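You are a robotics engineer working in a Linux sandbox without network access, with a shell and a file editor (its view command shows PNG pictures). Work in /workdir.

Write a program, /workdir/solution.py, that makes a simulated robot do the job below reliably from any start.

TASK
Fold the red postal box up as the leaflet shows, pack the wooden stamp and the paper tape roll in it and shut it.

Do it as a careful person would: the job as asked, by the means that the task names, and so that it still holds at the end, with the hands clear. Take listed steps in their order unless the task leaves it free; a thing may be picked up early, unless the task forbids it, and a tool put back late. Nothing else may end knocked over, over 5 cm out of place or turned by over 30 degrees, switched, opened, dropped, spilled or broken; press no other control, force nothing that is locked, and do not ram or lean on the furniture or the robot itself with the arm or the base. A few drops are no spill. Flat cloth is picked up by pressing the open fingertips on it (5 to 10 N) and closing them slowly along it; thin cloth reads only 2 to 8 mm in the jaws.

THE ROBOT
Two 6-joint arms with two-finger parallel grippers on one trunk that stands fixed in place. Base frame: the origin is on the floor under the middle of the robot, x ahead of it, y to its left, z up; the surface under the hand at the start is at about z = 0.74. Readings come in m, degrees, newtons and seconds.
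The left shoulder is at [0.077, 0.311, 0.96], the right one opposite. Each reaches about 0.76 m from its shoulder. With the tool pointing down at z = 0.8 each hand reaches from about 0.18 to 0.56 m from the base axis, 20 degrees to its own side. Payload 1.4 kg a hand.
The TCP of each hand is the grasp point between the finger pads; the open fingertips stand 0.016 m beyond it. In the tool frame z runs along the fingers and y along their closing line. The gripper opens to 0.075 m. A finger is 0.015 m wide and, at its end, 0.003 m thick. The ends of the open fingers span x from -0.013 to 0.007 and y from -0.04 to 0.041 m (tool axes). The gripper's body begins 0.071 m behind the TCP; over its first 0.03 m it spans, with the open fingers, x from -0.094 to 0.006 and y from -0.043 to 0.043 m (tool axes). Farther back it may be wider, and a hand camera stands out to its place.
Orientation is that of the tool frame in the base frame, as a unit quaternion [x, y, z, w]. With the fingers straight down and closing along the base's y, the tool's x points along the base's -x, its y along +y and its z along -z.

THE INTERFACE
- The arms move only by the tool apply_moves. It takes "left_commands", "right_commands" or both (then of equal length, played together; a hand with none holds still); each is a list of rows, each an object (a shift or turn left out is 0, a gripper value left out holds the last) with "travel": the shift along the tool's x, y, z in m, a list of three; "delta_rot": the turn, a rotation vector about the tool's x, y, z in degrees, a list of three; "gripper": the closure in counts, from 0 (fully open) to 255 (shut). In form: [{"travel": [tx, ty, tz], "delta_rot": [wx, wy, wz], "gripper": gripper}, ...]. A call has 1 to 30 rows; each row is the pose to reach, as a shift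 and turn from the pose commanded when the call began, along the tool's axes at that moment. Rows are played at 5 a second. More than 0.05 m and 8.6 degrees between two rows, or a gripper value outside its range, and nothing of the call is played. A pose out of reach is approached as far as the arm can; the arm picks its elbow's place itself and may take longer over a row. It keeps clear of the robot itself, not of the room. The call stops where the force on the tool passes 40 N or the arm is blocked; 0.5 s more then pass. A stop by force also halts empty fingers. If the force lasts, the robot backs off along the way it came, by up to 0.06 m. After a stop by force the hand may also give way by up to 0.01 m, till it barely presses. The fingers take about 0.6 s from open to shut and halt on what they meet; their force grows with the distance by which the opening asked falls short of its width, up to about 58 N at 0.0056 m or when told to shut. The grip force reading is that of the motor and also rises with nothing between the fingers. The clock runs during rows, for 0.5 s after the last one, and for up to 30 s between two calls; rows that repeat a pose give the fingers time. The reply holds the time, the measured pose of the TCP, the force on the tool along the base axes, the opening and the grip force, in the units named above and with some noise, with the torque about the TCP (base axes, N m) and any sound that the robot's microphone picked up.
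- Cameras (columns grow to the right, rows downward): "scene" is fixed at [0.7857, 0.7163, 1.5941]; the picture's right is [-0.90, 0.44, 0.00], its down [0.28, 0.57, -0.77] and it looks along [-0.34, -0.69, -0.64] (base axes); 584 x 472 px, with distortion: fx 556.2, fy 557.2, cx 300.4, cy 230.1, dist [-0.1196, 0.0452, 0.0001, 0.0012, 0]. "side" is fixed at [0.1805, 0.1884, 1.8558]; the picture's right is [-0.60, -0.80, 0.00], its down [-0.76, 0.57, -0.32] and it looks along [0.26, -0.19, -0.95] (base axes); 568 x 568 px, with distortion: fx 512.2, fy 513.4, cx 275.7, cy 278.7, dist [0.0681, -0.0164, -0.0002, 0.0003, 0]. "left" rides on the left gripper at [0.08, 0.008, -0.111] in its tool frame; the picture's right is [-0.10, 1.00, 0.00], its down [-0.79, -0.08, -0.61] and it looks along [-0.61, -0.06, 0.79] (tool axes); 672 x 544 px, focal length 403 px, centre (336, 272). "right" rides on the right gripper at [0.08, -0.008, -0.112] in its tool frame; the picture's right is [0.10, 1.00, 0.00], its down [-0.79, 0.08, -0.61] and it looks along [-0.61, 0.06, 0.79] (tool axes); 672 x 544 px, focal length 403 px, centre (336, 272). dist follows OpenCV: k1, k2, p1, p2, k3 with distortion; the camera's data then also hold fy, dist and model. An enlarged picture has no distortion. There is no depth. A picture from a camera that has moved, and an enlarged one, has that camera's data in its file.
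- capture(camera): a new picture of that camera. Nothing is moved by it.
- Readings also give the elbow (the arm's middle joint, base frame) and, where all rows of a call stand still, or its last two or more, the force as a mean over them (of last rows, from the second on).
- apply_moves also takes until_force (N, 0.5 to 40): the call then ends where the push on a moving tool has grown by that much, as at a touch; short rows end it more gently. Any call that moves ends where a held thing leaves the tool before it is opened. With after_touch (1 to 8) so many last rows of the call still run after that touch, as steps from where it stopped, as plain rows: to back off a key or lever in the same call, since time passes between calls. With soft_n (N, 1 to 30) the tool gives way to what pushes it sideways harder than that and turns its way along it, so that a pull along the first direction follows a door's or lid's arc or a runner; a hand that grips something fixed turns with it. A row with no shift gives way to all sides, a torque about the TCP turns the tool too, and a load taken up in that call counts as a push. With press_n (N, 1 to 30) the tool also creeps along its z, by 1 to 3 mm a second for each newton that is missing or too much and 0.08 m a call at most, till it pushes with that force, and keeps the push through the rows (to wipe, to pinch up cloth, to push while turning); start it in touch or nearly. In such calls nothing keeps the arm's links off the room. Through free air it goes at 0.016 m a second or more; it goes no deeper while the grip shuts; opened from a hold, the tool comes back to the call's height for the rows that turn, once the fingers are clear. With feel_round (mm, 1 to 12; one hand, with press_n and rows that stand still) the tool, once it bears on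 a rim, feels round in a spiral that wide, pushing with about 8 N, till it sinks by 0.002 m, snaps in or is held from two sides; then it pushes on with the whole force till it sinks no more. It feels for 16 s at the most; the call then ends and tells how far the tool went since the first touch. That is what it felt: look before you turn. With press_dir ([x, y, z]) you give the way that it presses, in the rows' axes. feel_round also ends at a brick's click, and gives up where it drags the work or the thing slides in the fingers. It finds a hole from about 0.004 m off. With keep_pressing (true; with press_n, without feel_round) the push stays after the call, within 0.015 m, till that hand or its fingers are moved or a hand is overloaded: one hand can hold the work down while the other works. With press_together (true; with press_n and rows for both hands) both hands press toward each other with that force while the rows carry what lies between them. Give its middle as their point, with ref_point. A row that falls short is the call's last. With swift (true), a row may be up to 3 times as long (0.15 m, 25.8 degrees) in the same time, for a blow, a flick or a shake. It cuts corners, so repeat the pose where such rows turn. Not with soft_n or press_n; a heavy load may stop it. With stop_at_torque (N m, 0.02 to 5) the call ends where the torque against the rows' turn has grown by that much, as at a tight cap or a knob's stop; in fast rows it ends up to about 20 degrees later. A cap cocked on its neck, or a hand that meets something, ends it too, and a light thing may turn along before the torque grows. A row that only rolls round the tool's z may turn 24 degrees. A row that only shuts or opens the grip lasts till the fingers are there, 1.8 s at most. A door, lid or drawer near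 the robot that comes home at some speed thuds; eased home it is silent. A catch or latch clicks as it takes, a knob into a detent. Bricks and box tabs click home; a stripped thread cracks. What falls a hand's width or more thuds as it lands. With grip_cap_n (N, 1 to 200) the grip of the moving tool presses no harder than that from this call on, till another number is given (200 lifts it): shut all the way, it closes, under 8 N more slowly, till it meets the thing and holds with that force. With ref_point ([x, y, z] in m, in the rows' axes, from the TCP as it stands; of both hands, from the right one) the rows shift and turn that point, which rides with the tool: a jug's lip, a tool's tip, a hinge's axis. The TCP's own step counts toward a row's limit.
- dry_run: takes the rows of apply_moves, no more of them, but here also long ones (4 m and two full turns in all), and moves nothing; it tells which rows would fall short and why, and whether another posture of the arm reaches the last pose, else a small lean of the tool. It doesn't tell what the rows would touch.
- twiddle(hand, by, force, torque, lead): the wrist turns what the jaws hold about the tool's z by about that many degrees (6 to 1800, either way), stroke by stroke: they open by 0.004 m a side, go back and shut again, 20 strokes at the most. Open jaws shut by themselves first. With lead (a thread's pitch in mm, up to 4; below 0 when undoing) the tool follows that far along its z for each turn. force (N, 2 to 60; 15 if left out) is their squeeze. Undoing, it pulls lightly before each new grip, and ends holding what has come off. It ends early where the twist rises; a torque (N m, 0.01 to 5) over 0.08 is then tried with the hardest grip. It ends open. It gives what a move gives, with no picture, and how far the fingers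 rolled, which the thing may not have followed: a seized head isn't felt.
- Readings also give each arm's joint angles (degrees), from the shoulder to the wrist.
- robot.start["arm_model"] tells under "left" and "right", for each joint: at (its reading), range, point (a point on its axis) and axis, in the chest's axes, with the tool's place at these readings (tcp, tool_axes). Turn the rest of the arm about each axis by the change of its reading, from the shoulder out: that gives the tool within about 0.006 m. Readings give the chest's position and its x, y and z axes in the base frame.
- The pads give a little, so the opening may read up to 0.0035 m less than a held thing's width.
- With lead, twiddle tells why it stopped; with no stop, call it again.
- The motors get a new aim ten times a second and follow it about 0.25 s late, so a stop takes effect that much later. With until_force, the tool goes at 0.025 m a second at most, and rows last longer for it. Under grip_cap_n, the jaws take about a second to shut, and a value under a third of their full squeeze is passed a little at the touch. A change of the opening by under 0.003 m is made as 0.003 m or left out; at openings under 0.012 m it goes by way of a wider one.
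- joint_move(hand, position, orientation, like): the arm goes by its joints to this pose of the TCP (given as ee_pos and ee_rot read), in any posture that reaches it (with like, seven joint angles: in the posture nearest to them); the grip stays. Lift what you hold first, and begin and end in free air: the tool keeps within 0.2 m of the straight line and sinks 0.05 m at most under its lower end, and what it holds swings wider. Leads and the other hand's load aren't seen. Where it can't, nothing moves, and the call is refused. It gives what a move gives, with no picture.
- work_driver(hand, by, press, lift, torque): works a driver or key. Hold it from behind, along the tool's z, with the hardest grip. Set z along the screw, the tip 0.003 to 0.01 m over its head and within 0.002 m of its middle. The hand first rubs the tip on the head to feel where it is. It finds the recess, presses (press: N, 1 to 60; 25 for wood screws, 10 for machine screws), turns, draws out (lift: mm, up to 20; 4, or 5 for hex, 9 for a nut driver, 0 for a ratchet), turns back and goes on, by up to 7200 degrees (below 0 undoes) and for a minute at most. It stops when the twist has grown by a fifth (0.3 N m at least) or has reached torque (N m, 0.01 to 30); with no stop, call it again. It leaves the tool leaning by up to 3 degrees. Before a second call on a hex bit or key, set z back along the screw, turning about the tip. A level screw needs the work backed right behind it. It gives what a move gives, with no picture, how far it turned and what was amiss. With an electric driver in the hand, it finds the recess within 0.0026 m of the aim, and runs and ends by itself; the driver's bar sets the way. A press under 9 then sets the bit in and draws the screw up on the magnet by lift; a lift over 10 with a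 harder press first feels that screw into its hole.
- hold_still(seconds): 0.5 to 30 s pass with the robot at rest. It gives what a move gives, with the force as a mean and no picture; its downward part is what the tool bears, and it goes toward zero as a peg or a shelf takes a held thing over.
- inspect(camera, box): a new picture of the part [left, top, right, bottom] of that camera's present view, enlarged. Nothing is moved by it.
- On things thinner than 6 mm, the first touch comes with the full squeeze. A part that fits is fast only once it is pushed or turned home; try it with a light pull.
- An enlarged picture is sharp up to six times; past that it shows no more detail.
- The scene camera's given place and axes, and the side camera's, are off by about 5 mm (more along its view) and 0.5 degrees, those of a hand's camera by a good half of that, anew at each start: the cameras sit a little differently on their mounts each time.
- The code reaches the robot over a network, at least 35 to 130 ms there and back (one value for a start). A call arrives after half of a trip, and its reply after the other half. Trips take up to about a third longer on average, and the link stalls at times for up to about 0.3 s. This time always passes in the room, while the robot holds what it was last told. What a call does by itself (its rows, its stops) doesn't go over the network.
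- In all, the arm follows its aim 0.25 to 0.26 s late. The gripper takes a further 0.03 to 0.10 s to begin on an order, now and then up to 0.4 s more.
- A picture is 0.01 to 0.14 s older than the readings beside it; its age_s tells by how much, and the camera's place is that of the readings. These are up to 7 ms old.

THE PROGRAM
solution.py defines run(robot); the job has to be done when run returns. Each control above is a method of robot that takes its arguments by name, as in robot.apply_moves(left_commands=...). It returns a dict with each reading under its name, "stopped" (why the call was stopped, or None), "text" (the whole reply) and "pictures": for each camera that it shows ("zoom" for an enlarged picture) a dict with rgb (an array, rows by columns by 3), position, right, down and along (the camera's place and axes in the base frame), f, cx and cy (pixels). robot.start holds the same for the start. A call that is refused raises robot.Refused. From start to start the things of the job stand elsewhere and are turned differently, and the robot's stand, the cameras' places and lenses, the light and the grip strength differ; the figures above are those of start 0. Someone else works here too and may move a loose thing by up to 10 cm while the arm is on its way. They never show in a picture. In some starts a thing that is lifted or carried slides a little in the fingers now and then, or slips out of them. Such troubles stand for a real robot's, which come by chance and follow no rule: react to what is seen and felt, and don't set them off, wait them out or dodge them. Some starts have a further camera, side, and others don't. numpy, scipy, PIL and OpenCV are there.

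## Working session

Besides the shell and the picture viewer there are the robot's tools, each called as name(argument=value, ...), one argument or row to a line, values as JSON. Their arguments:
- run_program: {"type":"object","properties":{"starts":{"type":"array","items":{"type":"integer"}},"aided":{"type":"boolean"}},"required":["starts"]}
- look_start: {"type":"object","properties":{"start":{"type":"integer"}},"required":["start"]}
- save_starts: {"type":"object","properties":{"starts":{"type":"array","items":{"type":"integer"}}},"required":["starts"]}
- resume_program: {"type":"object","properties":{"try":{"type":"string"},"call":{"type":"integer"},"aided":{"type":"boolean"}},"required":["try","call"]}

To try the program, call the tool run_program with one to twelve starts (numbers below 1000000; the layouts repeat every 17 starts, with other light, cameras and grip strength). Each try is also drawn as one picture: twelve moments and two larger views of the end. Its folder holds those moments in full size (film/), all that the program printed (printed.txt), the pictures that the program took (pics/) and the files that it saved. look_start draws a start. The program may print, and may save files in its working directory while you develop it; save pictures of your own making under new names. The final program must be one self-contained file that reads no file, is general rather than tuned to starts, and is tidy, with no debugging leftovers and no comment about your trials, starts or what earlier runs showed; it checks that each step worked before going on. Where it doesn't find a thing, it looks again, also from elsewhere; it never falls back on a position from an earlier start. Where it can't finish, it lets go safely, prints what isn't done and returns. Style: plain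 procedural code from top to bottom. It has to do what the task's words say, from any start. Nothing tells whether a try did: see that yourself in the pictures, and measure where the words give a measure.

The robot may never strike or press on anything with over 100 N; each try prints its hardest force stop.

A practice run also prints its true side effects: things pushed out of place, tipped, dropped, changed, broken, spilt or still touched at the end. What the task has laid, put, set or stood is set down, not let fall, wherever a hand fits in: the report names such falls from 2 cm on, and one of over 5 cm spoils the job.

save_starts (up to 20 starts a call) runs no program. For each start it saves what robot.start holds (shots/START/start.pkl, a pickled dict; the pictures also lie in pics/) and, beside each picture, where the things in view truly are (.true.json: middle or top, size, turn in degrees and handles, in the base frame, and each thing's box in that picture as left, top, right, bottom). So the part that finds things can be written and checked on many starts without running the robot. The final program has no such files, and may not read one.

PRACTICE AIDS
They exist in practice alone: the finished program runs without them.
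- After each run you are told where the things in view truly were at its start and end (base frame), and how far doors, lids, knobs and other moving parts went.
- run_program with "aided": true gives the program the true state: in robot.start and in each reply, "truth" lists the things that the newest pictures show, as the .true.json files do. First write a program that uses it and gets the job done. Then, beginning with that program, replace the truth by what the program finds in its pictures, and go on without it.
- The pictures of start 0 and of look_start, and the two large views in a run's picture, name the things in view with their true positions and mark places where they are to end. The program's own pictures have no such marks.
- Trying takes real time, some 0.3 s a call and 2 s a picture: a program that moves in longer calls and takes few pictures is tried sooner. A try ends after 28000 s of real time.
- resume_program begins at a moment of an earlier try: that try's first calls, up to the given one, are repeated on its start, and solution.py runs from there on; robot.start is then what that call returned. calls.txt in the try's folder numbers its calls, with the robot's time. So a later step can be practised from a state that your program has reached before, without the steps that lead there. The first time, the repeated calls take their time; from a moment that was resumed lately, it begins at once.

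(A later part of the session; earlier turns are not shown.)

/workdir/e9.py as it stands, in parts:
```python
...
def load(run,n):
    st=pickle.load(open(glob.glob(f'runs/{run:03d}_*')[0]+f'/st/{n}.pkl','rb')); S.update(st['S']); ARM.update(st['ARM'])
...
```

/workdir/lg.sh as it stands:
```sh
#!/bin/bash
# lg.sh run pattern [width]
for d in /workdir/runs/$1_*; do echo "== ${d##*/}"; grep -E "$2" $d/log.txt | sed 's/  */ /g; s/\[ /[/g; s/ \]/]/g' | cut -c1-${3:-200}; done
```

run_program(
  starts=[16,31,21,29,18,26],
  aided=true,
)

```text
start 16: the program ran to its end; ended at 260 s after 127 calls; force stops 1, the hardest at 45 N; side effects: kit box is still touched; kit box left back ear is still touched; picture: runs/051_start16/film.png
truly, at the start (base frame, m): red postal box middle [0.377, -0.122, 0.741], turned -127.0 degrees; wooden stamp middle [0.347, 0.123, 0.749], turned 2.0 degrees; red postal box inside top [0.379, -0.123, 0.743], turned -127.0 degrees; paper tape roll middle [0.34, -0.365, 0.749], turned 88.0 degrees; red postal box inner wall middle [0.259, -0.034, 0.741], turned to 0.0 degrees (shut 90.0, open 0.0); red postal box wall top middle [0.28, -0.051, 0.741], turned to -0.0 degrees (shut 90.0, open 0.0); red postal box front wall middle [0.302, -0.067, 0.741], turned to -0.0 degrees (shut 90.0, open 0.0); red postal box left front ear middle [0.364, 0.019, 0.741], turned to -0.0 degrees (shut 90.0, open 0.0); red postal box right back ear middle [0.389, -0.262, 0.741], turned to 0.0 degrees (shut 90.0, open 0.0); red postal box right side middle [0.314, -0.207, 0.741], turned to -0.0 degrees (shut 90.0, open 0.0); red postal box right front ear middle [0.238, -0.151, 0.741], turned to -0.0 degrees (shut 90.0, open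 0.0); red postal box left side middle [0.44, -0.037, 0.741], turned to -0.0 degrees (shut 90.0, open 0.0); red postal box right lid wing middle [0.469, -0.308, 0.741], turned to 0.0 degrees (shut 90.0, open 0.0); red postal box back wall middle [0.452, -0.178, 0.741], turned to -0.0 degrees (shut 90.0, open 0.0); red postal box lid middle [0.523, -0.23, 0.741], turned to 0.0 degrees (shut 90.0, open 0.0); red postal box left back ear middle [0.514, -0.093, 0.741], turned to 0.0 degrees (shut 90.0, open 0.0)
truly, at the end (base frame, m): red postal box middle [0.375, -0.02, 0.741], turned -113.0 degrees; wooden stamp middle [0.327, 0.228, 0.749], turned -14.0 degrees; red postal box inside top [0.376, -0.021, 0.743], turned -113.0 degrees; paper tape roll middle [0.34, -0.365, 0.749], turned 88.0 degrees; red postal box left side middle [0.414, 0.074, 0.754], turned to 31.9 degrees (shut 90.0, open 0.0); red postal box right front ear middle [0.284, -0.042, 0.767], turned to 71.2 degrees (shut 90.0, open 0.0); red postal box left back ear middle [0.5, 0.039, 0.753], turned to -2.6 degrees (shut 90.0, open 0.0); red postal box back wall middle [0.461, -0.056, 0.741], turned to 0.0 degrees (shut 90.0, open 0.0); red postal box left front ear middle [0.327, 0.111, 0.754], turned to -0.9 degrees (shut 90.0, open 0.0); red postal box front wall middle [0.289, 0.016, 0.742], turned to 0.3 degrees (shut 90.0, open 0.0); red postal box wall top middle [0.263, 0.027, 0.742], turned to 0.2 degrees (shut 90.0, open 0.0); red postal box right side middle [0.343, -0.097, 0.766], turned to 86.6 degrees (shut 90.0, open 0.0); red postal box inner wall middle [0.238, 0.037, 0.742], turned to 0.2 degrees (shut 90.0, open 0.0); red postal box right back ear middle [0.426, -0.137, 0.765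], turned to -11.1 degrees (shut 90.0, open 0.0); red postal box left lid wing middle [0.581, -0.004, 0.742], turned to 0.5 degrees (shut 90.0, open 0.0); red postal box lid middle [0.542, -0.09, 0.741], turned to 0.0 degrees (shut 90.0, open 0.0)
truly, parts that move: red postal box inner wall turns from 90 (shut) to 0 (open) degrees: 0 at the start, 0 to 0.2 on the way, 0.2 at the end; red postal box wall top turns from 90 (shut) to 0 (open) degrees: -0 at the start, -0 to 0.2 on the way, 0.2 at the end; red postal box front wall turns from 90 (shut) to 0 (open) degrees: -0 at the start, -0 to 0.3 on the way, 0.3 at the end; red postal box left front ear turns from 90 (shut) to 0 (open) degrees: -0 at the start, -5.3 to 0.3 on the way, -0.9 at the end; red postal box right back ear turns from 90 (shut) to 0 (open) degrees: 0 at the start, -25.8 to 0.2 on the way, -11.1 at the end; red postal box right side turns from 90 (shut) to 0 (open) degrees: -0 at the start, -0 to 145.4 on the way, 86.6 at the end; red postal box right front ear turns from 90 (shut) to 0 (open) degrees: -0 at the start, -25.8 to 128.4 on the way, 71.2 at the end; red postal box left side turns from 90 (shut) to 0 (open) degrees: -0 at the start, -0.1 to 137.1 on the way, 31.9 at the end

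start 31: the program ran to its end; ended at 314 s after 146 calls; force stops 0; side effects: kit box is still touched; kit box front is still touched; kit box inner is still touched; kit box left side is still touched; picture: runs/051_start31/film.png
truly, at the start (base frame, m): red postal box middle [0.296, 0.003, 0.741], turned -89.0 degrees; wooden stamp middle [0.328, 0.204, 0.749], turned 24.0 degrees; red postal box inside top [0.298, 0.003, 0.743], turned -89.0 degrees; paper tape roll middle [0.352, -0.279, 0.749], turned 60.0 degrees; red postal box right back ear middle [0.39, -0.101, 0.741], turned to 0.0 degrees (shut 90.0, open 0.0); red postal box right side middle [0.297, -0.103, 0.741], turned to -0.0 degrees (shut 90.0, open 0.0); red postal box right lid wing middle [0.481, -0.09, 0.741], turned to 0.0 degrees (shut 90.0, open 0.0); red postal box right front ear middle [0.203, -0.104, 0.741], turned to -0.0 degrees (shut 90.0, open 0.0); red postal box back wall middle [0.389, 0.004, 0.741], turned to -0.0 degrees (shut 90.0, open 0.0); red postal box lid middle [0.477, 0.005, 0.741], turned to -0.0 degrees (shut 90.0, open 0.0); red postal box front wall middle [0.203, 0.001, 0.741], turned to -0.0 degrees (shut 90.0, open 0.0); red postal box wall top middle [0.175, 0.001, 0.741], turned to -0.0 degrees (shut 90.0, open 0.0); red postal box lid flap middle [0.561, 0.006, 0.741], turned to 0.0 degrees (shut 90.0, open 0.0); red postal box inner wall middle [0.148, 0.001, 0.741], turned to -0.0 degrees (shut 90.0, open 0.0); red postal box left back ear middle [0.387, 0.11, 0.741], turned to 0.0 degrees (shut 90.0, open 0.0); red postal box left side middle [0.294, 0.108, 0.741], turned to -0.0 degrees (shut 90.0, open 0.0)
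truly, at the end (base frame, m): red postal box middle [0.371, 0.001, 0.741], turned -89.0 degrees; wooden stamp middle [0.328, 0.204, 0.749], turned 24.0 degrees; red postal box inside top [0.373, 0.001, 0.743], turned -89.0 degrees; paper tape roll middle [0.352, -0.279, 0.749], turned 60.0 degrees; red postal box right front ear middle [0.308, -0.052, 0.765], turned to 93.1 degrees (shut 90.0, open 0.0); red postal box wall top middle [0.306, 0.0, 0.789], turned to 96.0 degrees (shut 90.0, open 0.0); red postal box left side middle [0.37, 0.083, 0.766], turned to 90.1 degrees (shut 90.0, open 0.0); red postal box inner wall middle [0.327, 0.001, 0.773], turned to 34.1 degrees (shut 90.0, open 0.0); red postal box front wall middle [0.302, 0.0, 0.766], turned to 90.6 degrees (shut 90.0, open 0.0); red postal box left back ear middle [0.463, 0.085, 0.765], turned to -2.1 degrees (shut 90.0, open 0.0); red postal box right side middle [0.372, -0.08, 0.766], turned to 90.3 degrees (shut 90.0, open 0.0); red postal box back wall middle [0.464, 0.003, 0.742], turned to 0.3 degrees (shut 90.0, open 0.0); red postal box left front ear middle [0.306, 0.053, 0.765], turned to 92.7 degrees (shut 90.0, open 0.0); red postal box right back ear middle [0.465, -0.082, 0.765], turned to -7.6 degrees (shut 90.0, open 0.0); red postal box lid middle [0.552, 0.004, 0.742], turned to -0.3 degrees (shut 90.0, open 0.0); red postal box left lid wing middle [0.554, 0.099, 0.742], turned to 0.0 degrees (shut 90.0, open 0.0)
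truly, parts that move: red postal box right back ear turns from 90 (shut) to 0 (open) degrees: 0 at the start, -26.5 to 0.2 on the way, -7.6 at the end; red postal box right side turns from 90 (shut) to 0 (open) degrees: -0 at the start, -0 to 145.7 on the way, 90.3 at the end; red postal box right lid wing turns from 90 (shut) to 0 (open) degrees: 0 at the start, 0 to 0 on the way, 0 at the end; red postal box right front ear turns from 90 (shut) to 0 (open) degrees: -0 at the start, -26.5 to 154.5 on the way, 93.1 at the end; red postal box back wall turns from 90 (shut) to 0 (open) degrees: -0 at the start, -1 to 0.4 on the way, 0.3 at the end; red postal box lid turns from 90 (shut) to 0 (open) degrees: -0 at the start, -0.4 to 0.1 on the way, -0.3 at the end; red postal box front wall turns from 90 (shut) to 0 (open) degrees: -0 at the start, -0 to 90.7 on the way, 90.6 at the end; red postal box wall top turns from 90 (shut) to 0 (open) degrees: -0 at the start, -0 to 96 on the way, 96 at the end

start 21: the program ran to its end; ended at 289 s after 134 calls; force stops 0; side effects: kit box is still touched; kit box right side is still touched; kit box right back ear is still touched; kit box left side is still touched; kit box left back ear is still touched; picture: runs/051_start21/film.png
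truly, at the start (base frame, m): red postal box middle [0.45, -0.014, 0.741], turned -72.0 degrees; wooden stamp middle [0.509, 0.265, 0.749], turned 17.0 degrees; red postal box inside top [0.452, -0.014, 0.743], turned -72.0 degrees; paper tape roll middle [0.497, -0.227, 0.749], turned 88.0 degrees; red postal box right front ear middle [0.393, -0.144, 0.741], turned to -0.0 degrees (shut 90.0, open 0.0); red postal box right side middle [0.483, -0.115, 0.741], turned to -0.0 degrees (shut 90.0, open 0.0); red postal box wall top middle [0.336, -0.053, 0.741], turned to -0.0 degrees (shut 90.0, open 0.0); red postal box front wall middle [0.361, -0.044, 0.741], turned to -0.0 degrees (shut 90.0, open 0.0); red postal box inner wall middle [0.31, -0.061, 0.741], turned to -0.0 degrees (shut 90.0, open 0.0); red postal box left front ear middle [0.326, 0.056, 0.741], turned to -0.0 degrees (shut 90.0, open 0.0); red postal box left side middle [0.416, 0.086, 0.741], turned to -0.0 degrees (shut 90.0, open 0.0); red postal box right back ear middle [0.571, -0.085, 0.741], turned to 0.0 degrees (shut 90.0, open 0.0); red postal box back wall middle [0.538, 0.015, 0.741], turned to -0.0 degrees (shut 90.0, open 0.0); red postal box left back ear middle [0.504, 0.115, 0.741], turned to 0.0 degrees (shut 90.0, open 0.0); red postal box right lid wing middle [0.655, -0.046, 0.741], turned to 0.0 degrees (shut 90.0, open 0.0); red postal box lid middle [0.622, 0.043, 0.741], turned to -0.0 degrees (shut 90.0, open 0.0)
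truly, at the end (base frame, m): red postal box middle [0.427, -0.009, 0.743], turned -78.0 degrees; wooden stamp middle [0.509, 0.265, 0.749], turned 17.0 degrees; red postal box inside top [0.428, -0.009, 0.744], turned -78.0 degrees; paper tape roll middle [0.497, -0.227, 0.749], turned 88.0 degrees; red postal box left side middle [0.41, 0.072, 0.766], turned to 87.3 degrees (shut 90.0, open 0.0); red postal box right back ear middle [0.535, -0.074, 0.766], turned to -3.4 degrees (shut 90.0, open 0.0); red postal box right side middle [0.444, -0.091, 0.767], turned to 85.4 degrees (shut 90.0, open 0.0); red postal box left back ear middle [0.5, 0.092, 0.765], turned to -3.9 degrees (shut 90.0, open 0.0); red postal box back wall middle [0.518, 0.009, 0.742], turned to 0.3 degrees (shut 90.0, open 0.0); red postal box left front ear middle [0.348, 0.029, 0.768], turned to 83.3 degrees (shut 90.0, open 0.0); red postal box right front ear middle [0.371, -0.077, 0.77], turned to 84.2 degrees (shut 90.0, open 0.0); red postal box right lid wing middle [0.626, -0.065, 0.743], turned to 0.1 degrees (shut 90.0, open 0.0); red postal box left lid wing middle [0.588, 0.121, 0.742], turned to 0.2 degrees (shut 90.0, open 0.0); red postal box lid middle [0.604, 0.027, 0.742], turned to 0.1 degrees (shut 90.0, open 0.0); red postal box front wall middle [0.335, -0.028, 0.744], turned to 0.1 degrees (shut 90.0, open 0.0); red postal box wall top middle [0.308, -0.034, 0.744], turned to -0.0 degrees (shut 90.0, open 0.0)
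truly, parts that move: red postal box right front ear turns from 90 (shut) to 0 (open) degrees: -0 at the start, -30.6 to 151 on the way, 84.2 at the end; red postal box right side turns from 90 (shut) to 0 (open) degrees: -0 at the start, -0 to 147.4 on the way, 85.4 at the end; red postal box wall top turns from 90 (shut) to 0 (open) degrees: -0 at the start, -0 to -0 on the way, -0 at the end; red postal box front wall turns from 90 (shut) to 0 (open) degrees: -0 at the start, -0 to 0.1 on the way, 0.1 at the end; red postal box inner wall turns from 90 (shut) to 0 (open) degrees: -0 at the start, -0 to -0 on the way, -0 at the end; red postal box left front ear turns from 90 (shut) to 0 (open) degrees: -0 at the start, -21.2 to 149.1 on the way, 83.3 at the end; red postal box left side turns from 90 (shut) to 0 (open) degrees: -0 at the start, -0 to 143.7 on the way, 87.3 at the end; red postal box right back ear turns from 90 (shut) to 0 (open) degrees: 0 at the start, -30.5 to 0.1 on the way, -3.4 at the end

start 29: the program ran to its end; ended at 219 s after 115 calls; force stops 0; side effects: kit box is still touched; picture: runs/051_start29/film.png
truly, at the start (base frame, m): red postal box middle [0.376, -0.19, 0.741], turned -80.0 degrees; wooden stamp middle [0.394, 0.104, 0.749], turned -7.0 degrees; red postal box inside top [0.378, -0.19, 0.743], turned -80.0 degrees; paper tape roll middle [0.38, -0.372, 0.749], turned 86.0 degrees; red postal box right front ear middle [0.302, -0.311, 0.741], turned to -0.0 degrees (shut 90.0, open 0.0); red postal box wall top middle [0.257, -0.212, 0.741], turned to -0.0 degrees (shut 90.0, open 0.0); red postal box front wall middle [0.284, -0.207, 0.741], turned to -0.0 degrees (shut 90.0, open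 0.0); red postal box inner wall middle [0.231, -0.217, 0.741], turned to 0.0 degrees (shut 90.0, open 0.0); red postal box right side middle [0.395, -0.294, 0.741], turned to -0.0 degrees (shut 90.0, open 0.0); red postal box left front ear middle [0.264, -0.104, 0.741], turned to -0.0 degrees (shut 90.0, open 0.0); red postal box right back ear middle [0.486, -0.277, 0.741], turned to 0.0 degrees (shut 90.0, open 0.0); red postal box left side middle [0.357, -0.086, 0.741], turned to -0.0 degrees (shut 90.0, open 0.0); red postal box back wall middle [0.468, -0.173, 0.741], turned to -0.0 degrees (shut 90.0, open 0.0); red postal box left back ear middle [0.448, -0.07, 0.741], turned to 0.0 degrees (shut 90.0, open 0.0); red postal box right lid wing middle [0.574, -0.25, 0.741], turned to 0.0 degrees (shut 90.0, open 0.0); red postal box lid middle [0.554, -0.158, 0.741], turned to 0.0 degrees (shut 90.0, open 0.0)
truly, at the end (base frame, m): red postal box middle [0.374, -0.061, 0.741], turned -83.0 degrees; wooden stamp middle [0.382, 0.217, 0.749], turned -15.0 degrees; red postal box inside top [0.376, -0.061, 0.743], turned -83.0 degrees; paper tape roll middle [0.37, -0.402, 0.749], turned 80.0 degrees; red postal box right side middle [0.384, -0.143, 0.766], turned to 86.4 degrees (shut 90.0, open 0.0); red postal box left side middle [0.361, 0.044, 0.744], turned to 5.6 degrees (shut 90.0, open 0.0); red postal box front wall middle [0.281, -0.073, 0.742], turned to 0.0 degrees (shut 90.0, open 0.0); red postal box back wall middle [0.466, -0.049, 0.741], turned to 0.1 degrees (shut 90.0, open 0.0); red postal box right front ear middle [0.291, -0.161, 0.765], turned to -10.7 degrees (shut 90.0, open 0.0); red postal box left front ear middle [0.266, 0.032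, 0.744], turned to 0.2 degrees (shut 90.0, open 0.0); red postal box right back ear middle [0.476, -0.137, 0.765], turned to -10.7 degrees (shut 90.0, open 0.0); red postal box left back ear middle [0.453, 0.055, 0.744], turned to 0.2 degrees (shut 90.0, open 0.0); red postal box wall top middle [0.254, -0.076, 0.742], turned to 0.0 degrees (shut 90.0, open 0.0); red postal box inner wall middle [0.227, -0.08, 0.742], turned to 0.0 degrees (shut 90.0, open 0.0); red postal box lid middle [0.554, -0.038, 0.742], turned to -0.1 degrees (shut 90.0, open 0.0); red postal box right lid wing middle [0.569, -0.132, 0.742], turned to 0.1 degrees (shut 90.0, open 0.0)
truly, parts that move: red postal box right front ear turns from 90 (shut) to 0 (open) degrees: -0 at the start, -26 to 0.2 on the way, -10.7 at the end; red postal box wall top turns from 90 (shut) to 0 (open) degrees: -0 at the start, -0 to -0 on the way, 0 at the end; red postal box front wall turns from 90 (shut) to 0 (open) degrees: -0 at the start, -0 to 0.1 on the way, 0 at the end; red postal box inner wall turns from 90 (shut) to 0 (open) degrees: 0 at the start, 0 to 0 on the way, 0 at the end; red postal box right side turns from 90 (shut) to 0 (open) degrees: -0 at the start, -0 to 145.5 on the way, 86.4 at the end; red postal box left front ear turns from 90 (shut) to 0 (open) degrees: -0 at the start, -0 to 0.2 on the way, 0.2 at the end; red postal box right back ear turns from 90 (shut) to 0 (open) degrees: 0 at the start, -26 to 0.5 on the way, -10.7 at the end; red postal box left side turns from 90 (shut) to 0 (open) degrees: -0 at the start, -0 to 6.3 on the way, 5.6 at the end

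start 18: the program ran to its end; ended at 323 s after 159 calls; force stops 0; side effects: kit box is still touched; kit box right front ear is still touched; picture: runs/051_start18/film.png
truly, at the start (base frame, m): red postal box middle [0.317, -0.007, 0.741], turned -92.0 degrees; wooden stamp middle [0.302, 0.176, 0.749], turned 2.0 degrees; red postal box inside top [0.319, -0.008, 0.743], turned -92.0 degrees; paper tape roll middle [0.316, -0.282, 0.749], turned 126.0 degrees; red postal box left side middle [0.32, 0.098, 0.741], turned to -0.0 degrees (shut 90.0, open 0.0); red postal box left back ear middle [0.413, 0.095, 0.741], turned to 0.0 degrees (shut 90.0, open 0.0); red postal box left front ear middle [0.226, 0.101, 0.741], turned to -0.0 degrees (shut 90.0, open 0.0); red postal box back wall middle [0.411, -0.01, 0.741], turned to -0.0 degrees (shut 90.0, open 0.0); red postal box front wall middle [0.224, -0.005, 0.741], turned to -0.0 degrees (shut 90.0, open 0.0); red postal box wall top middle [0.197, -0.004, 0.741], turned to -0.0 degrees (shut 90.0, open 0.0); red postal box inner wall middle [0.17, -0.003, 0.741], turned to 0.0 degrees (shut 90.0, open 0.0); red postal box left lid wing middle [0.504, 0.082, 0.741], turned to 0.0 degrees (shut 90.0, open 0.0); red postal box right side middle [0.314, -0.113, 0.741], turned to -0.0 degrees (shut 90.0, open 0.0); red postal box lid middle [0.499, -0.013, 0.741], turned to 0.0 degrees (shut 90.0, open 0.0); red postal box right front ear middle [0.22, -0.11, 0.741], turned to -0.0 degrees (shut 90.0, open 0.0); red postal box right back ear middle [0.407, -0.116, 0.741], turned to 0.0 degrees (shut 90.0, open 0.0)
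truly, at the end (base frame, m): red postal box middle [0.361, 0.002, 0.741], turned -90.0 degrees; wooden stamp middle [0.333, 0.223, 0.749], turned -16.0 degrees; red postal box inside top [0.363, 0.002, 0.743], turned -90.0 degrees; paper tape roll middle [0.316, -0.282, 0.749], turned 126.0 degrees; red postal box right front ear middle [0.301, -0.052, 0.768], turned to 100.6 degrees (shut 90.0, open 0.0); red postal box left side middle [0.362, 0.086, 0.766], turned to 85.0 degrees (shut 90.0, open 0.0); red postal box right side middle [0.361, -0.081, 0.766], turned to 85.4 degrees (shut 90.0, open 0.0); red postal box left back ear middle [0.454, 0.087, 0.765], turned to -3.2 degrees (shut 90.0, open 0.0); red postal box front wall middle [0.271, 0.003, 0.753], turned to 28.3 degrees (shut 90.0, open 0.0); red postal box back wall middle [0.455, 0.002, 0.741], turned to 0.2 degrees (shut 90.0, open 0.0); red postal box wall top middle [0.247, 0.003, 0.766], turned to 1.3 degrees (shut 90.0, open 0.0); red postal box inner wall middle [0.224, 0.003, 0.78], turned to 1.1 degrees (shut 90.0, open 0.0); red postal box left front ear middle [0.293, 0.057, 0.768], turned to 85.0 degrees (shut 90.0, open 0.0); red postal box right back ear middle [0.453, -0.086, 0.765], turned to -9.4 degrees (shut 90.0, open 0.0); red postal box lid middle [0.543, 0.001, 0.742], turned to -0.2 degrees (shut 90.0, open 0.0); red postal box left lid wing middle [0.546, 0.096, 0.742], turned to 0.0 degrees (shut 90.0, open 0.0)
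truly, parts that move: red postal box left side turns from 90 (shut) to 0 (open) degrees: -0 at the start, -0 to 142.6 on the way, 85 at the end; red postal box left back ear turns from 90 (shut) to 0 (open) degrees: 0 at the start, -17.8 to 0.2 on the way, -3.2 at the end; red postal box left front ear turns from 90 (shut) to 0 (open) degrees: -0 at the start, -17.9 to 153.9 on the way, 85 at the end; red postal box back wall turns from 90 (shut) to 0 (open) degrees: -0 at the start, -1 to 0.2 on the way, 0.2 at the end; red postal box front wall turns from 90 (shut) to 0 (open) degrees: -0 at the start, -0 to 64 on the way, 28.3 at the end; red postal box wall top turns from 90 (shut) to 0 (open) degrees: -0 at the start, -0 to 1.6 on the way, 1.3 at the end; red postal box inner wall turns from 90 (shut) to 0 (open) degrees: 0 at the start, 0 to 1.1 on the way, 1.1 at the end; red postal box left lid wing turns from 90 (shut) to 0 (open) degrees: 0 at the start, 0 to 0 on the way, 0 at the end

start 26: the program ran to its end; ended at 294 s after 134 calls; force stops 1, the hardest at 49 N; side effects: kit box right side is still touched; kit box right back ear is still touched; kit box left side is still touched; kit box left back ear is still touched; picture: runs/051_start26/film.png
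truly, at the start (base frame, m): red postal box middle [0.446, -0.043, 0.741], turned -103.0 degrees; wooden stamp middle [0.469, 0.207, 0.749], turned -33.0 degrees; red postal box inside top [0.447, -0.043, 0.743], turned -103.0 degrees; paper tape roll middle [0.451, -0.231, 0.749], turned 103.0 degrees; red postal box left front ear middle [0.378, 0.082, 0.741], turned to -0.0 degrees (shut 90.0, open 0.0); red postal box right front ear middle [0.329, -0.124, 0.741], turned to -0.0 degrees (shut 90.0, open 0.0)
truly, at the end (base frame, m): red postal box middle [0.414, -0.015, 0.746], turned -96.0 degrees; wooden stamp middle [0.469, 0.207, 0.749], turned -33.0 degrees; red postal box inside top [0.416, -0.016, 0.747], turned -96.0 degrees; paper tape roll middle [0.451, -0.231, 0.749], turned 103.0 degrees; red postal box left back ear middle [0.515, 0.059, 0.773], turned to -1.0 degrees (shut 90.0, open 0.0); red postal box right side middle [0.406, -0.097, 0.766], turned to 90.6 degrees (shut 90.0, open 0.0); red postal box right back ear middle [0.498, -0.109, 0.765], turned to -3.9 degrees (shut 90.0, open 0.0); red postal box left side middle [0.423, 0.068, 0.774], turned to 80.8 degrees (shut 90.0, open 0.0); red postal box back wall middle [0.507, -0.025, 0.746], turned to 0.9 degrees (shut 90.0, open 0.0); red postal box right front ear middle [0.341, -0.061, 0.767], turned to 86.0 degrees (shut 90.0, open 0.0); red postal box left lid wing middle [0.607, 0.06, 0.752], turned to 0.1 degrees (shut 90.0, open 0.0); red postal box left front ear middle [0.352, 0.046, 0.777], turned to 85.3 degrees (shut 90.0, open 0.0); red postal box right lid wing middle [0.588, -0.129, 0.743], turned to 0.3 degrees (shut 90.0, open 0.0); red postal box lid middle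 [0.594, -0.034, 0.747], turned to -0.0 degrees (shut 90.0, open 0.0); red postal box front wall middle [0.321, -0.006, 0.746], turned to 0.1 degrees (shut 90.0, open 0.0); red postal box wall top middle [0.294, -0.003, 0.746], turned to -0.0 degrees (shut 90.0, open 0.0)
truly, parts that move: red postal box left front ear turns from 90 (shut) to 0 (open) degrees: -0 at the start, -26.9 to 152.6 on the way, 85.3 at the end; red postal box right front ear turns from 90 (shut) to 0 (open) degrees: -0 at the start, -33.4 to 153.6 on the way, 86 at the end; red postal box right side turns from 90 (shut) to 0 (open) degrees: -0 at the start, -0 to 148 on the way, 90.6 at the end; red postal box right back ear turns from 90 (shut) to 0 (open) degrees: 0 at the start, -33.3 to 0.1 on the way, -3.9 at the end; red postal box front wall turns from 90 (shut) to 0 (open) degrees: -0 at the start, -0 to 0.1 on the way, 0.1 at the end; red postal box wall top turns from 90 (shut) to 0 (open) degrees: -0 at the start, -0 to -0 on the way, -0 at the end; red postal box left side turns from 90 (shut) to 0 (open) degrees: -0 at the start, -0 to 145.8 on the way, 80.8 at the end; red postal box inner wall turns from 90 (shut) to 0 (open) degrees: 0 at the start, 0 to 0 on the way, -0 at the end
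```

```bash
cd /workdir; ./lg.sh 051 "." 170 | grep -v "STEP\|friction\|^\[[0-9]*\] *$" | awk '/==/{print;n=0;next}{print}' | grep "==\|box=.* l tip.* r tip\|FAILED\|STOP\|KEY\|cal rms\|bad\|LOOK flat" 
```

```text
== 051_start16
[32] cal rms [0.95 1.03 0.53 0.17 0.12 0.14] max [1.97 2.76 1.34 0.29 0.32 0.28] 14
[50] box=0.391,-0.025,-22,t0 l tip [-114. 201.8 2.2] lag [2.8 -1.8 -0.8] F [5. -0.1 4.2] op 0.0 r tip [2.8 21.1 2.7] lag [-5.5 -26.5 -0.3] F [-0.6 -6.1 7.4] op 0.0
[73] cal rms [0.94 0.94 0.51 0.16 0.13 0.14] max [2.01 2.77 1.3 0.34 0.36 0.3] 22
[76] LOOK flat t 133.4 225
[116] KEY right hand out of reach, approached as f row 5 (row 5: the arm would meet the other arm; short by 0.006 m and 3.0 degrees)
[117] KEY right hand out of reach, approached as f row 1 (row 1: the arm would meet the other arm; short by 0.006 m and 2.0 degrees)
[118] KEY right hand out of reach, approached as f row 1 (row 1: the arm would meet the other arm; short by 0.007 m and 3.0 degrees)
[119] KEY right hand out of reach, approached as f row 1 (row 1: the arm would meet the other arm; short by 0.006 m and 3.0 degrees)
[121] KEY right hand out of reach, approached as f row 7 (row 7: the arm would meet the robot's body; short by 0.007 m and 5.0 degrees)
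[122] KEY right hand out of reach, approached as f row 1 (row 1: the arm would meet the robot's body; short by 0.005 m and 2.0 degrees)
[126] STOPPED stopped in row 7 (left hand): the force on the tool passed its limit at 45 N (the readings
[126] FAILED stopped in row 7 (left hand): the force on the tool passed its limit at 45 N (the readings are from 
== 051_start18
[28] cal rms [1.03 0.42 0.53 0.05 0.06 0.15] max [2.2 0.69 0.84 0.09 0.11 0.3] 12
[46] box=0.362,0.002,-1,t0 l tip [80.2 117.1 3.1] lag [-9.5 2.4 0.1] F [-3.8 -0.1 5.6] op 0.0 r tip [82.5 -90.8 3.1] lag [-15.5 -5.7 0.1] F [-4.8 -1.9 6.2] op 0.0
[47] box=0.363,0.002,-1,t0 l tip [80.6 116.9 3.6] lag [-9.2 2.1 0.6] F [-1.9 -0.3 3.8] op 0.0 r tip [85.9 -88.7 3.8] lag [-12.1 -3.7 0.8] F [-1.2 -1.4 2.2] op 0.0
[69] cal rms [0.88 0.62 0.5 0.09 0.08 0.16] max [2.61 1.15 0.93 0.2 0.18 0.29] 20
[72] LOOK flat t 124.8 179
[136] box=0.361,0.002,-1,t0 Rside=87 Lbackear=-1 Lside=87 Rbackear=-4 l tip [44. 79.9 22.1] lag [-1. -2.4 0.3] F [-1.7 1.1 -0.2] op 0.0022 r tip [43.2 -80.5 21.9] lag [-1
[137] box=0.352,0.002,-1,t28 frontwall=26 walltop=2 l tip [20.5 80.6 72.1] lag [-8.3 -1.7 -4.] F [3. -2. 1.] op 0.0022 r tip [19.3 -81.3 70.7] lag [-9.5 1. -5.5] F [1.5 2
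[138] box=0.359,0.000,-1,t64 frontwall=64 l tip [-1.1 79.8 110.9] lag [-4.7 -2.5 -3.1] F [-0.2 -1.2 0.4] op 0.0022 r tip [-2.6 -82.4 108.3] lag [-6.2 -0.1 -5.8] F [1.3 1.
[148] KEY right hand out of reach, approached as f row 4 (row 4: the arm would meet the robot's body; short by 0.012 m and 0.0 degrees)
[158] FAILED 
== 051_start21
[36] cal rms [0.9 1.55 0.6 0.19 0.15 0.14] max [2.7 2.89 1.24 0.35 0.29 0.27] 16
[42] box=0.429,-0.011,12,t0 l tip [22. 112. 0.7] lag [-6.5 6.4 -2.3] F [0.5 -2.7 4.3] op 0.0 r tip [-35.4 -82.4 1.4] lag [2.8 0.5 -1.6] F [5.1 -0.2 2.4] op 0.0
[43] box=0.429,-0.011,11,t0 l tip [26.2 107.3 2.8] lag [-2.3 1.7 -0.2] F [2.9 -3.1 -1.2] op 0.0 r tip [-34.9 -81.9 2.7] lag [3.3 1.1 -0.3] F [1. -0.8 -0.9] op 0.0
[65] cal rms [1. 1.45 0.56 0.16 0.15 0.15] max [2.63 2.82 1.29 0.34 0.32 0.35] 24
[68] LOOK flat t 119.7 211
[132] box=0.428,-0.009,12,t0 Lside=87 Rbackear=-3 Rside=87 Lbackear=-4 l tip [43.1 83.5 19.2] lag [-1.9 1.2 -2.6] F [-2.4 1.3 1.] op 0.002 r tip [46.4 -78. -0.2] lag [10.
[133] STOPPED stopped in row 5 (right hand): the arm was blocked; the commanded pose is now the measured
[133] FAILED stopped in row 5 (right hand): the arm was blocked; the commanded pose is now the measured one
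== 051_start26
[36] cal rms [0.72 1.21 0.51 0.22 0.17 0.12] max [1.82 2.46 1.03 0.32 0.34 0.35] 16
[42] box=0.415,-0.012,-6,t0 l tip [-46.8 130.7 1.9] lag [1.3 -0.5 -1.1] F [3.9 -1.9 2.3] op 0.0 r tip [-4.7 -64.5 1.9] lag [0.3 -0.3 -1.1] F [0.2 -1.5 2.8] op 0.0
[65] cal rms [0.94 1.13 0.44 0.2 0.17 0.15] max [2.21 2.51 1.01 0.36 0.35 0.49] 24
[68] LOOK flat t 122.6 215
[132] box=0.415,-0.016,-6,t0 Lbackear=1 Rside=88 Rbackear=-4 Lside=86 l tip [63.6 74.1 12.6] lag [-1.4 -0.8 -4.1] F [-0.6 0.8 0.7] op 0.0024 r tip [43.3 -84.2 17.9] lag [
[133] STOPPED stopped in row 5 (left hand): the force on the tool passed its limit at 49 N (the readings
[133] FAILED stopped in row 5 (left hand): the force on the tool passed its limit at 49 N (the readings are from 
== 051_start29
[29] bad fit right 104 0.712
[32] cal rms [0.92 1.03 0.54 0.13 0.17 0.14] max [2.6 2.32 1.37 0.24 0.37 0.25] 13
[62] box=0.374,-0.061,7,t0 l tip [87. 270. -0.6] lag [-2.9 -6. -3.6] F [1. -4.2 2.3] op 0.0 r tip [46.6 73.9 3.] lag [-4.6 -5.9 -0.] F [-2.7 -2.6 4.6] op 0.0
[63] box=0.374,-0.060,7,t0 l tip [87.4 274.1 0.] lag [-2.5 -1.9 -3.] F [0.6 -1.1 0.] op 0.0 r tip [47.2 73.5 3.6] lag [-4. -6.2 0.6] F [-0.1 -1. 2.1] op 0.0
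[85] cal rms [0.79 1.05 0.51 0.13 0.14 0.15] max [2.67 3.15 1.37 0.25 0.32 0.27] 21
[88] LOOK flat t 149.1 231
[114] FAILED 
== 051_start31
[28] cal rms [0.95 0.42 0.38 0.04 0.09 0.12] max [1.88 0.79 0.62 0.07 0.18 0.29] 12
[34] box=0.368,0.000,0,t0 l tip [109.9 99. 2.9] lag [-17.6 6.4 -0.1] F [-5.3 1.3 6.2] op 0.0 r tip [108.4 -107.5 3.] lag [-13.7 -0.2 -0.] F [-4.3 -0.6 4.3] op 0.0
[35] box=0.370,0.000,0,t0 l tip [122.9 96.3 4.5] lag [-4.6 3.7 1.5] F [-1.6 1.1 1.4] op 0.0 r tip [109.2 -107. 3.7] lag [-12.9 0.3 0.7] F [-2.7 -1.4 1.4] op 0.0
[57] cal rms [0.97 0.71 0.44 0.08 0.12 0.13] max [2.33 1.74 0.69 0.14 0.23 0.29] 20
[60] LOOK flat t 111.1 169
[124] box=0.368,0.001,1,t0 Rside=87 Lside=87 Lbackear=-2 Rbackear=-4 l tip [43.9 80.9 20.7] lag [-1.1 -1.4 -1.1] F [-0.4 -0.7 1.9] op 0.002 r tip [42.9 -79.6 21.9] lag [-
[125] box=0.357,0.001,1,t27 frontwall=26 walltop=2 l tip [18.8 81.2 70.8] lag [-10. -1.1 -5.4] F [1.2 -2.3 1.] op 0.002 r tip [18.3 -80.8 70.2] lag [-10.5 1.5 -6.] F [1.6
[126] box=0.365,0.000,1,t64 frontwall=64 l tip [-2.1 80.4 109.4] lag [-5.7 -1.9 -4.6] F [-0.4 -1.3 1.6] op 0.002 r tip [-1.7 -81.8 108.2] lag [-5.3 0.5 -5.8] F [0.5 0.1 1
[145] FAILED 
```

View /workdir/runs/051_start16/film.png

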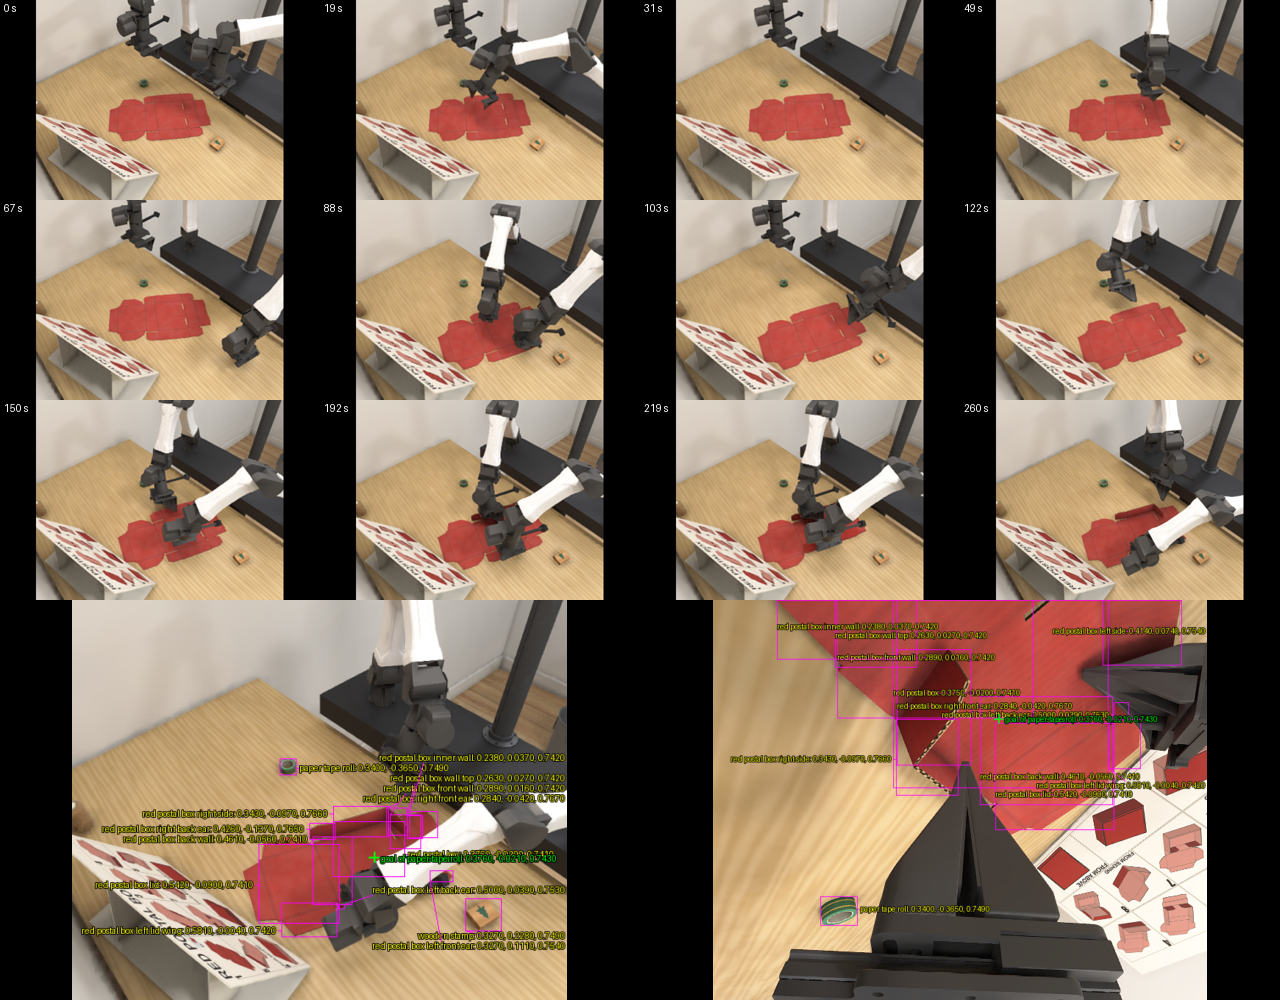

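```bash
cd /workdir; f(){ sed 's/  */ /g; s/\[ /[/g; s/ \]/]/g' | cut -c1-220; }; echo 21; grep -A4 "STEP tip front" runs/051_start21/log.txt | f;  echo 29; grep -A8 "STEP left side" runs/051_start29/log.txt | f; echo 31;  grep -A20 "STEP roll" runs/051_start31/log.txt | f; echo 18;  grep -A8 "STEP roll" runs/051_start18/log.txt | f; echo 16; sed -n 5,12p runs/051_start16/log.txt | f; ./lg.sh 051 "\] [LR]side=[0-9]* [lr] tip" 110
```

```text
21
[128] STEP tip front
[128] MISS right 0.01233 [19. 76. 6. 88. 85. 7.]
[129] MISS 0.05135 {'left': array([25., 55., 58., 67., 85., 37.]), 'right': array([24., 70., 31., 80., 84., 12.])}
[130] MISS 0.02278 {'left': array([25., 58., 64., 57., 85., 37.]), 'right': array([24., 90., 2., 88., 84., 12.])}
[131] MISS 0.009252 {'left': array([25., 58., 64., 57., 85., 37.]), 'right': array([24., 95., 2., 88., 84., 12.])}
29
[105] STEP left side
[110] r tip [-3.5 -23.1 -1.2] lag [-3.5 -3.1 -3.2] F [-0.6 -7.9 24.4] op 0.0 l tip [-1.7 100.5 1.7] lag [-1.7 -6.6 -0.8] F [-2.7 16.1 6.9] op 0.0429
[111] Lside=6 l tip [-0.2 116. 48.1] lag [-0.2 1.6 1.8] F [2.3 -2. -0.3] op 0.0422
[113] l tip [0.8 106. 16.3] lag [0.8 1.1 0.8] F [-1.6 6.4 1.8] op 0.0422
[114] l tip [-6. 33.4 10.1] lag [-6. -2.5 -18.1] F [-0. 1.2 4.6] op 0.0418
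[114] ABORT 
[114] FAILED 
31
[133] STEP roll
[138] innerwall=5 walltop=6 frontwall=57 r tip [-115.2 -41.1 78.7] lag [5.3 0.9 6.8] F [-2.1 -0.2 1.9] op 0.0 [-0.6 -0.1 -0.8]
[139] innerwall=7 Lside=85 walltop=9 Rfrontear=90 frontwall=90 Lfrontear=90 r tip [-59.9 -42.5 80.1] lag [1.6 -0.5 -1.3] F [-4.9 -1.4 1.1] op 0.0 [-0.8 -0. -0.7]
[140] box=0.371,0.001,1,t0 innerwall=14 walltop=28 Rfrontear=93 r tip [-63.1 -41.2 71.3] lag [11.9 0.8 3.7] F [-1.4 0.2 4.5] op 0.041 [-1.4 -0.1 -0.4]
[141] walltop=51 innerwall=12 Lfrontear=94 r tip [-68.5 -42.3 55.3] lag [6.2 -0.3 -0.9] F [-2.6 -1.4 4.6] op 0.0581 [-2.2 -0.1 -0.3]
[142] Rfrontear=89 walltop=92 Lside=90 frontwall=81 Rside=90 Lfrontear=89 r tip [-74.4 -42.6 39.9] lag [-4.9 -0.6 -4.4] F [0.8 1. 6.3] op 0.0581 [-1.6 0. 0.2]
[143] Rfrontear=91 innerwall=9 frontwall=88 Lfrontear=96 r tip [-54.9 -43.2 42.2] lag [1.6 -1.2 -4.1] F [-2.2 -1. 6.7] op 0.0312 [-0.2 0.1 0.5]
[144] Rfrontear=95 walltop=85 innerwall=27 frontwall=91 r tip [-51. -43.4 40.1] lag [7.9 -1.4 0.8] F [-5.8 -2.3 9.3] op 0.0293 [-1. 0.2 -0.1]
[145] walltop=96 innerwall=34 Lfrontear=93 r tip [-55.4 -42.9 36.8] lag [6.6 -0.9 4.] F [-2.3 -1.2 9.1] op 0.0218 [-1.7 0.3 -0.6]
[145] ABORT 
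[145] FAILED 
18
[145] STEP roll
[148] KEY right hand out of reach, approached as f row 4 (row 4: the arm would meet the robot's body; short by 0.012 m and 0.0 degrees)
[151] r tip [-105.2 -34.9 92.1] lag [15.3 7.1 20.2] F [1.2 2.7 -0.4] op 0.0 [-1.8 -0.9 -2.4]
[152] r tip [-63.5 -53.7 85.2] lag [-2. -11.7 3.9] F [-1.3 -1.2 1.4] op 0.0 [-1.6 0.6 -2.9]
[153] r tip [-60.6 -44.8 78.5] lag [14.4 -2.8 10.9] F [-0.8 -0.2 0.6] op 0.0407 [-1.7 0.3 -1.3]
[154] r tip [-85.2 -51.8 52.7] lag [-10.4 -9.8 -3.4] F [-1.7 -3.1 0.] op 0.0581 [-0.5 1.5 -0.9]
[155] r tip [-89.4 -50.3 39.2] lag [-20. -8.3 -5.2] F [-1.3 -1.2 1.2] op 0.0581 [1.9 2.5 -0.3]
[156] Rfrontear=75 Rside=84 frontwall=28 r tip [-65.2 -60.8 40.4] lag [-8.8 -18.8 -5.9] F [-0.7 -1.8 0.7] op 0.0314 [1.1 2.3 0.7]
[157] Rfrontear=118 r tip [-35.8 -47.7 39.1] lag [23.2 -5.7 -0.1] F [-2.7 -2.2 0.5] op 0.0281 [-2.8 0.7 0.]
16
[32] gauge [-7.2744 -9.9087] -1.738
[33] aside wooden stamp [0.3472 0.1139 0.74] [0.33 0.22 0.74]
[38] 0 42 l tip [-178.6 175.5 2.4] lag [-4.9 -0.3 -2.6] F [-0.3 1.4 1.] op 0.0414 16.9
[41] l tip [-256.1 247.1 2.6] lag [-2.1 -1.4 -2.4] F [-0.4 0.5 3.8] op 0.0414
[50] box=0.391,-0.025,-22,t0 l tip [-114. 201.8 2.2] lag [2.8 -1.8 -0.8] F [5. -0.1 4.2] op 0.0 r tip [2.8 21.1 2.7] lag [-5.5 -26.5 -0.3] F [-0.6 -6.1 7.4] op 0.0
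[51] l tip [-113.1 201.1 2.8] lag [3.7 -2.5 -0.2] F [-0.1 0.1 -0.8] op 0.0 r tip [7.9 39.2 4.5] lag [-0.4 -8.4 1.5] F [-0.8 -3. 1.] op 0.0
[55] 
[63] left friction [0.27 0.79 0.68 0.91 0.55 0.56] 4
== 051_start16
[82] Rside=20 r tip [0.2 -114.7 47.1] lag [0.2 -0.3 0.8] F [1.2 2.1 -1.] op 0.0421
[84] Rside=23 r tip [7. -96.8 18.5] lag [7. 8. 3.] F [0.6 -1.9 -0.9] op 0.0421
[99] Lside=26 l tip [-4.8 116.2 42.7] lag [-4.8 1.7 -3.7] F [2.7 0. -0.4] op 0.0421
[101] Lside=31 l tip [-3.5 92.8 19.] lag [-3.5 -12. 3.5] F [4.1 1.7 -1.] op 0.0421
[102] Lside=135 l tip [-5.1 48.9 17.3] lag [-5.1 13. -10.9] F [1.1 8. 12.2] op 0.0421
== 051_start18
[78] Rside=16 r tip [0.8 -116. 43.5] lag [0.8 -1.5 -2.9] F [1.8 1.1 -1.1] op 0.0418
[80] Rside=18 r tip [0.3 -99.9 15.7] lag [0.3 4.9 0.2] F [-1.3 -1.2 0.3] op 0.0418
[95] Lside=26 l tip [1.2 113.6 45.4] lag [1.2 -0.9 -0.9] F [4.2 -1.3 -0.2] op 0.0422
== 051_start21
[74] Rside=14 r tip [1.2 -117.3 43.5] lag [1.2 -2.8 -2.9] F [4.6 0.8 -1.2] op 0.042
[76] Rside=18 r tip [-0. -101.3 18.4] lag [-0. 3.5 2.9] F [-0.5 -3.6 -0.5] op 0.0423
[91] Lside=30 l tip [-3.4 112.5 47.7] lag [-3.4 -2. 1.3] F [4.8 -2.8 -0.6] op 0.0423
== 051_start26
[74] Rside=14 r tip [-1.1 -116.8 45.9] lag [-1.1 -2.3 -0.4] F [3.8 2.5 -0.9] op 0.0422
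[76] Rside=17 r tip [0.6 -101.5 15.3] lag [0.6 3.3 -0.2] F [-3.2 -2.6 0.7] op 0.0422
[91] Lside=27 l tip [-2.1 113.3 43.5] lag [-2.1 -1.2 -2.9] F [6.6 -1.1 -0.3] op 0.0422
[93] Lside=28 l tip [3.2 94.6 19.2] lag [3.2 -10.2 3.7] F [-1.6 1.5 0.3] op 0.0422
== 051_start29
[94] Rside=17 r tip [4. -115.2 45.3] lag [4. -0.8 -1.1] F [1.7 1.3 -0.4] op 0.0422
[96] Rside=23 r tip [-1.9 -98.1 18.8] lag [-1.9 6.7 3.3] F [1.1 -2.2 -1.3] op 0.0422
[111] Lside=6 l tip [-0.2 116. 48.1] lag [-0.2 1.6 1.8] F [2.3 -2. -0.3] op 0.0422
== 051_start31
[66] Rside=16 r tip [-0.2 -115.3 46.5] lag [-0.2 -0.8 0.1] F [2.7 1. -0.9] op 0.0425
[83] Lside=19 l tip [-0.1 116.5 42.3] lag [-0.1 2.1 -4.1] F [2.9 -1.8 -1.3] op 0.0421
```

```bash
cd /workdir; cat > v0.py <<'E'
import sys; sys.path.insert(0,'dev')
from ctl import *
ims=[]
for f in sys.argv[1:]:
    L=pickle.load(open(f,'rb'))
    ims.append(np.hstack([L['pics'][h]['rgb'][:340,:,::-1] for h in HANDS]))
cv2.imwrite('pics/a.png',np.vstack(ims))
E
ls runs/051_start16/look*; python3 v0.py runs/051_start16/look_076.pkl runs/051_start31/look_060.pkl
```

```text
runs/051_start16/look_076.pkl
runs/051_start16/look_093.pkl
runs/051_start16/look_110.pkl
```

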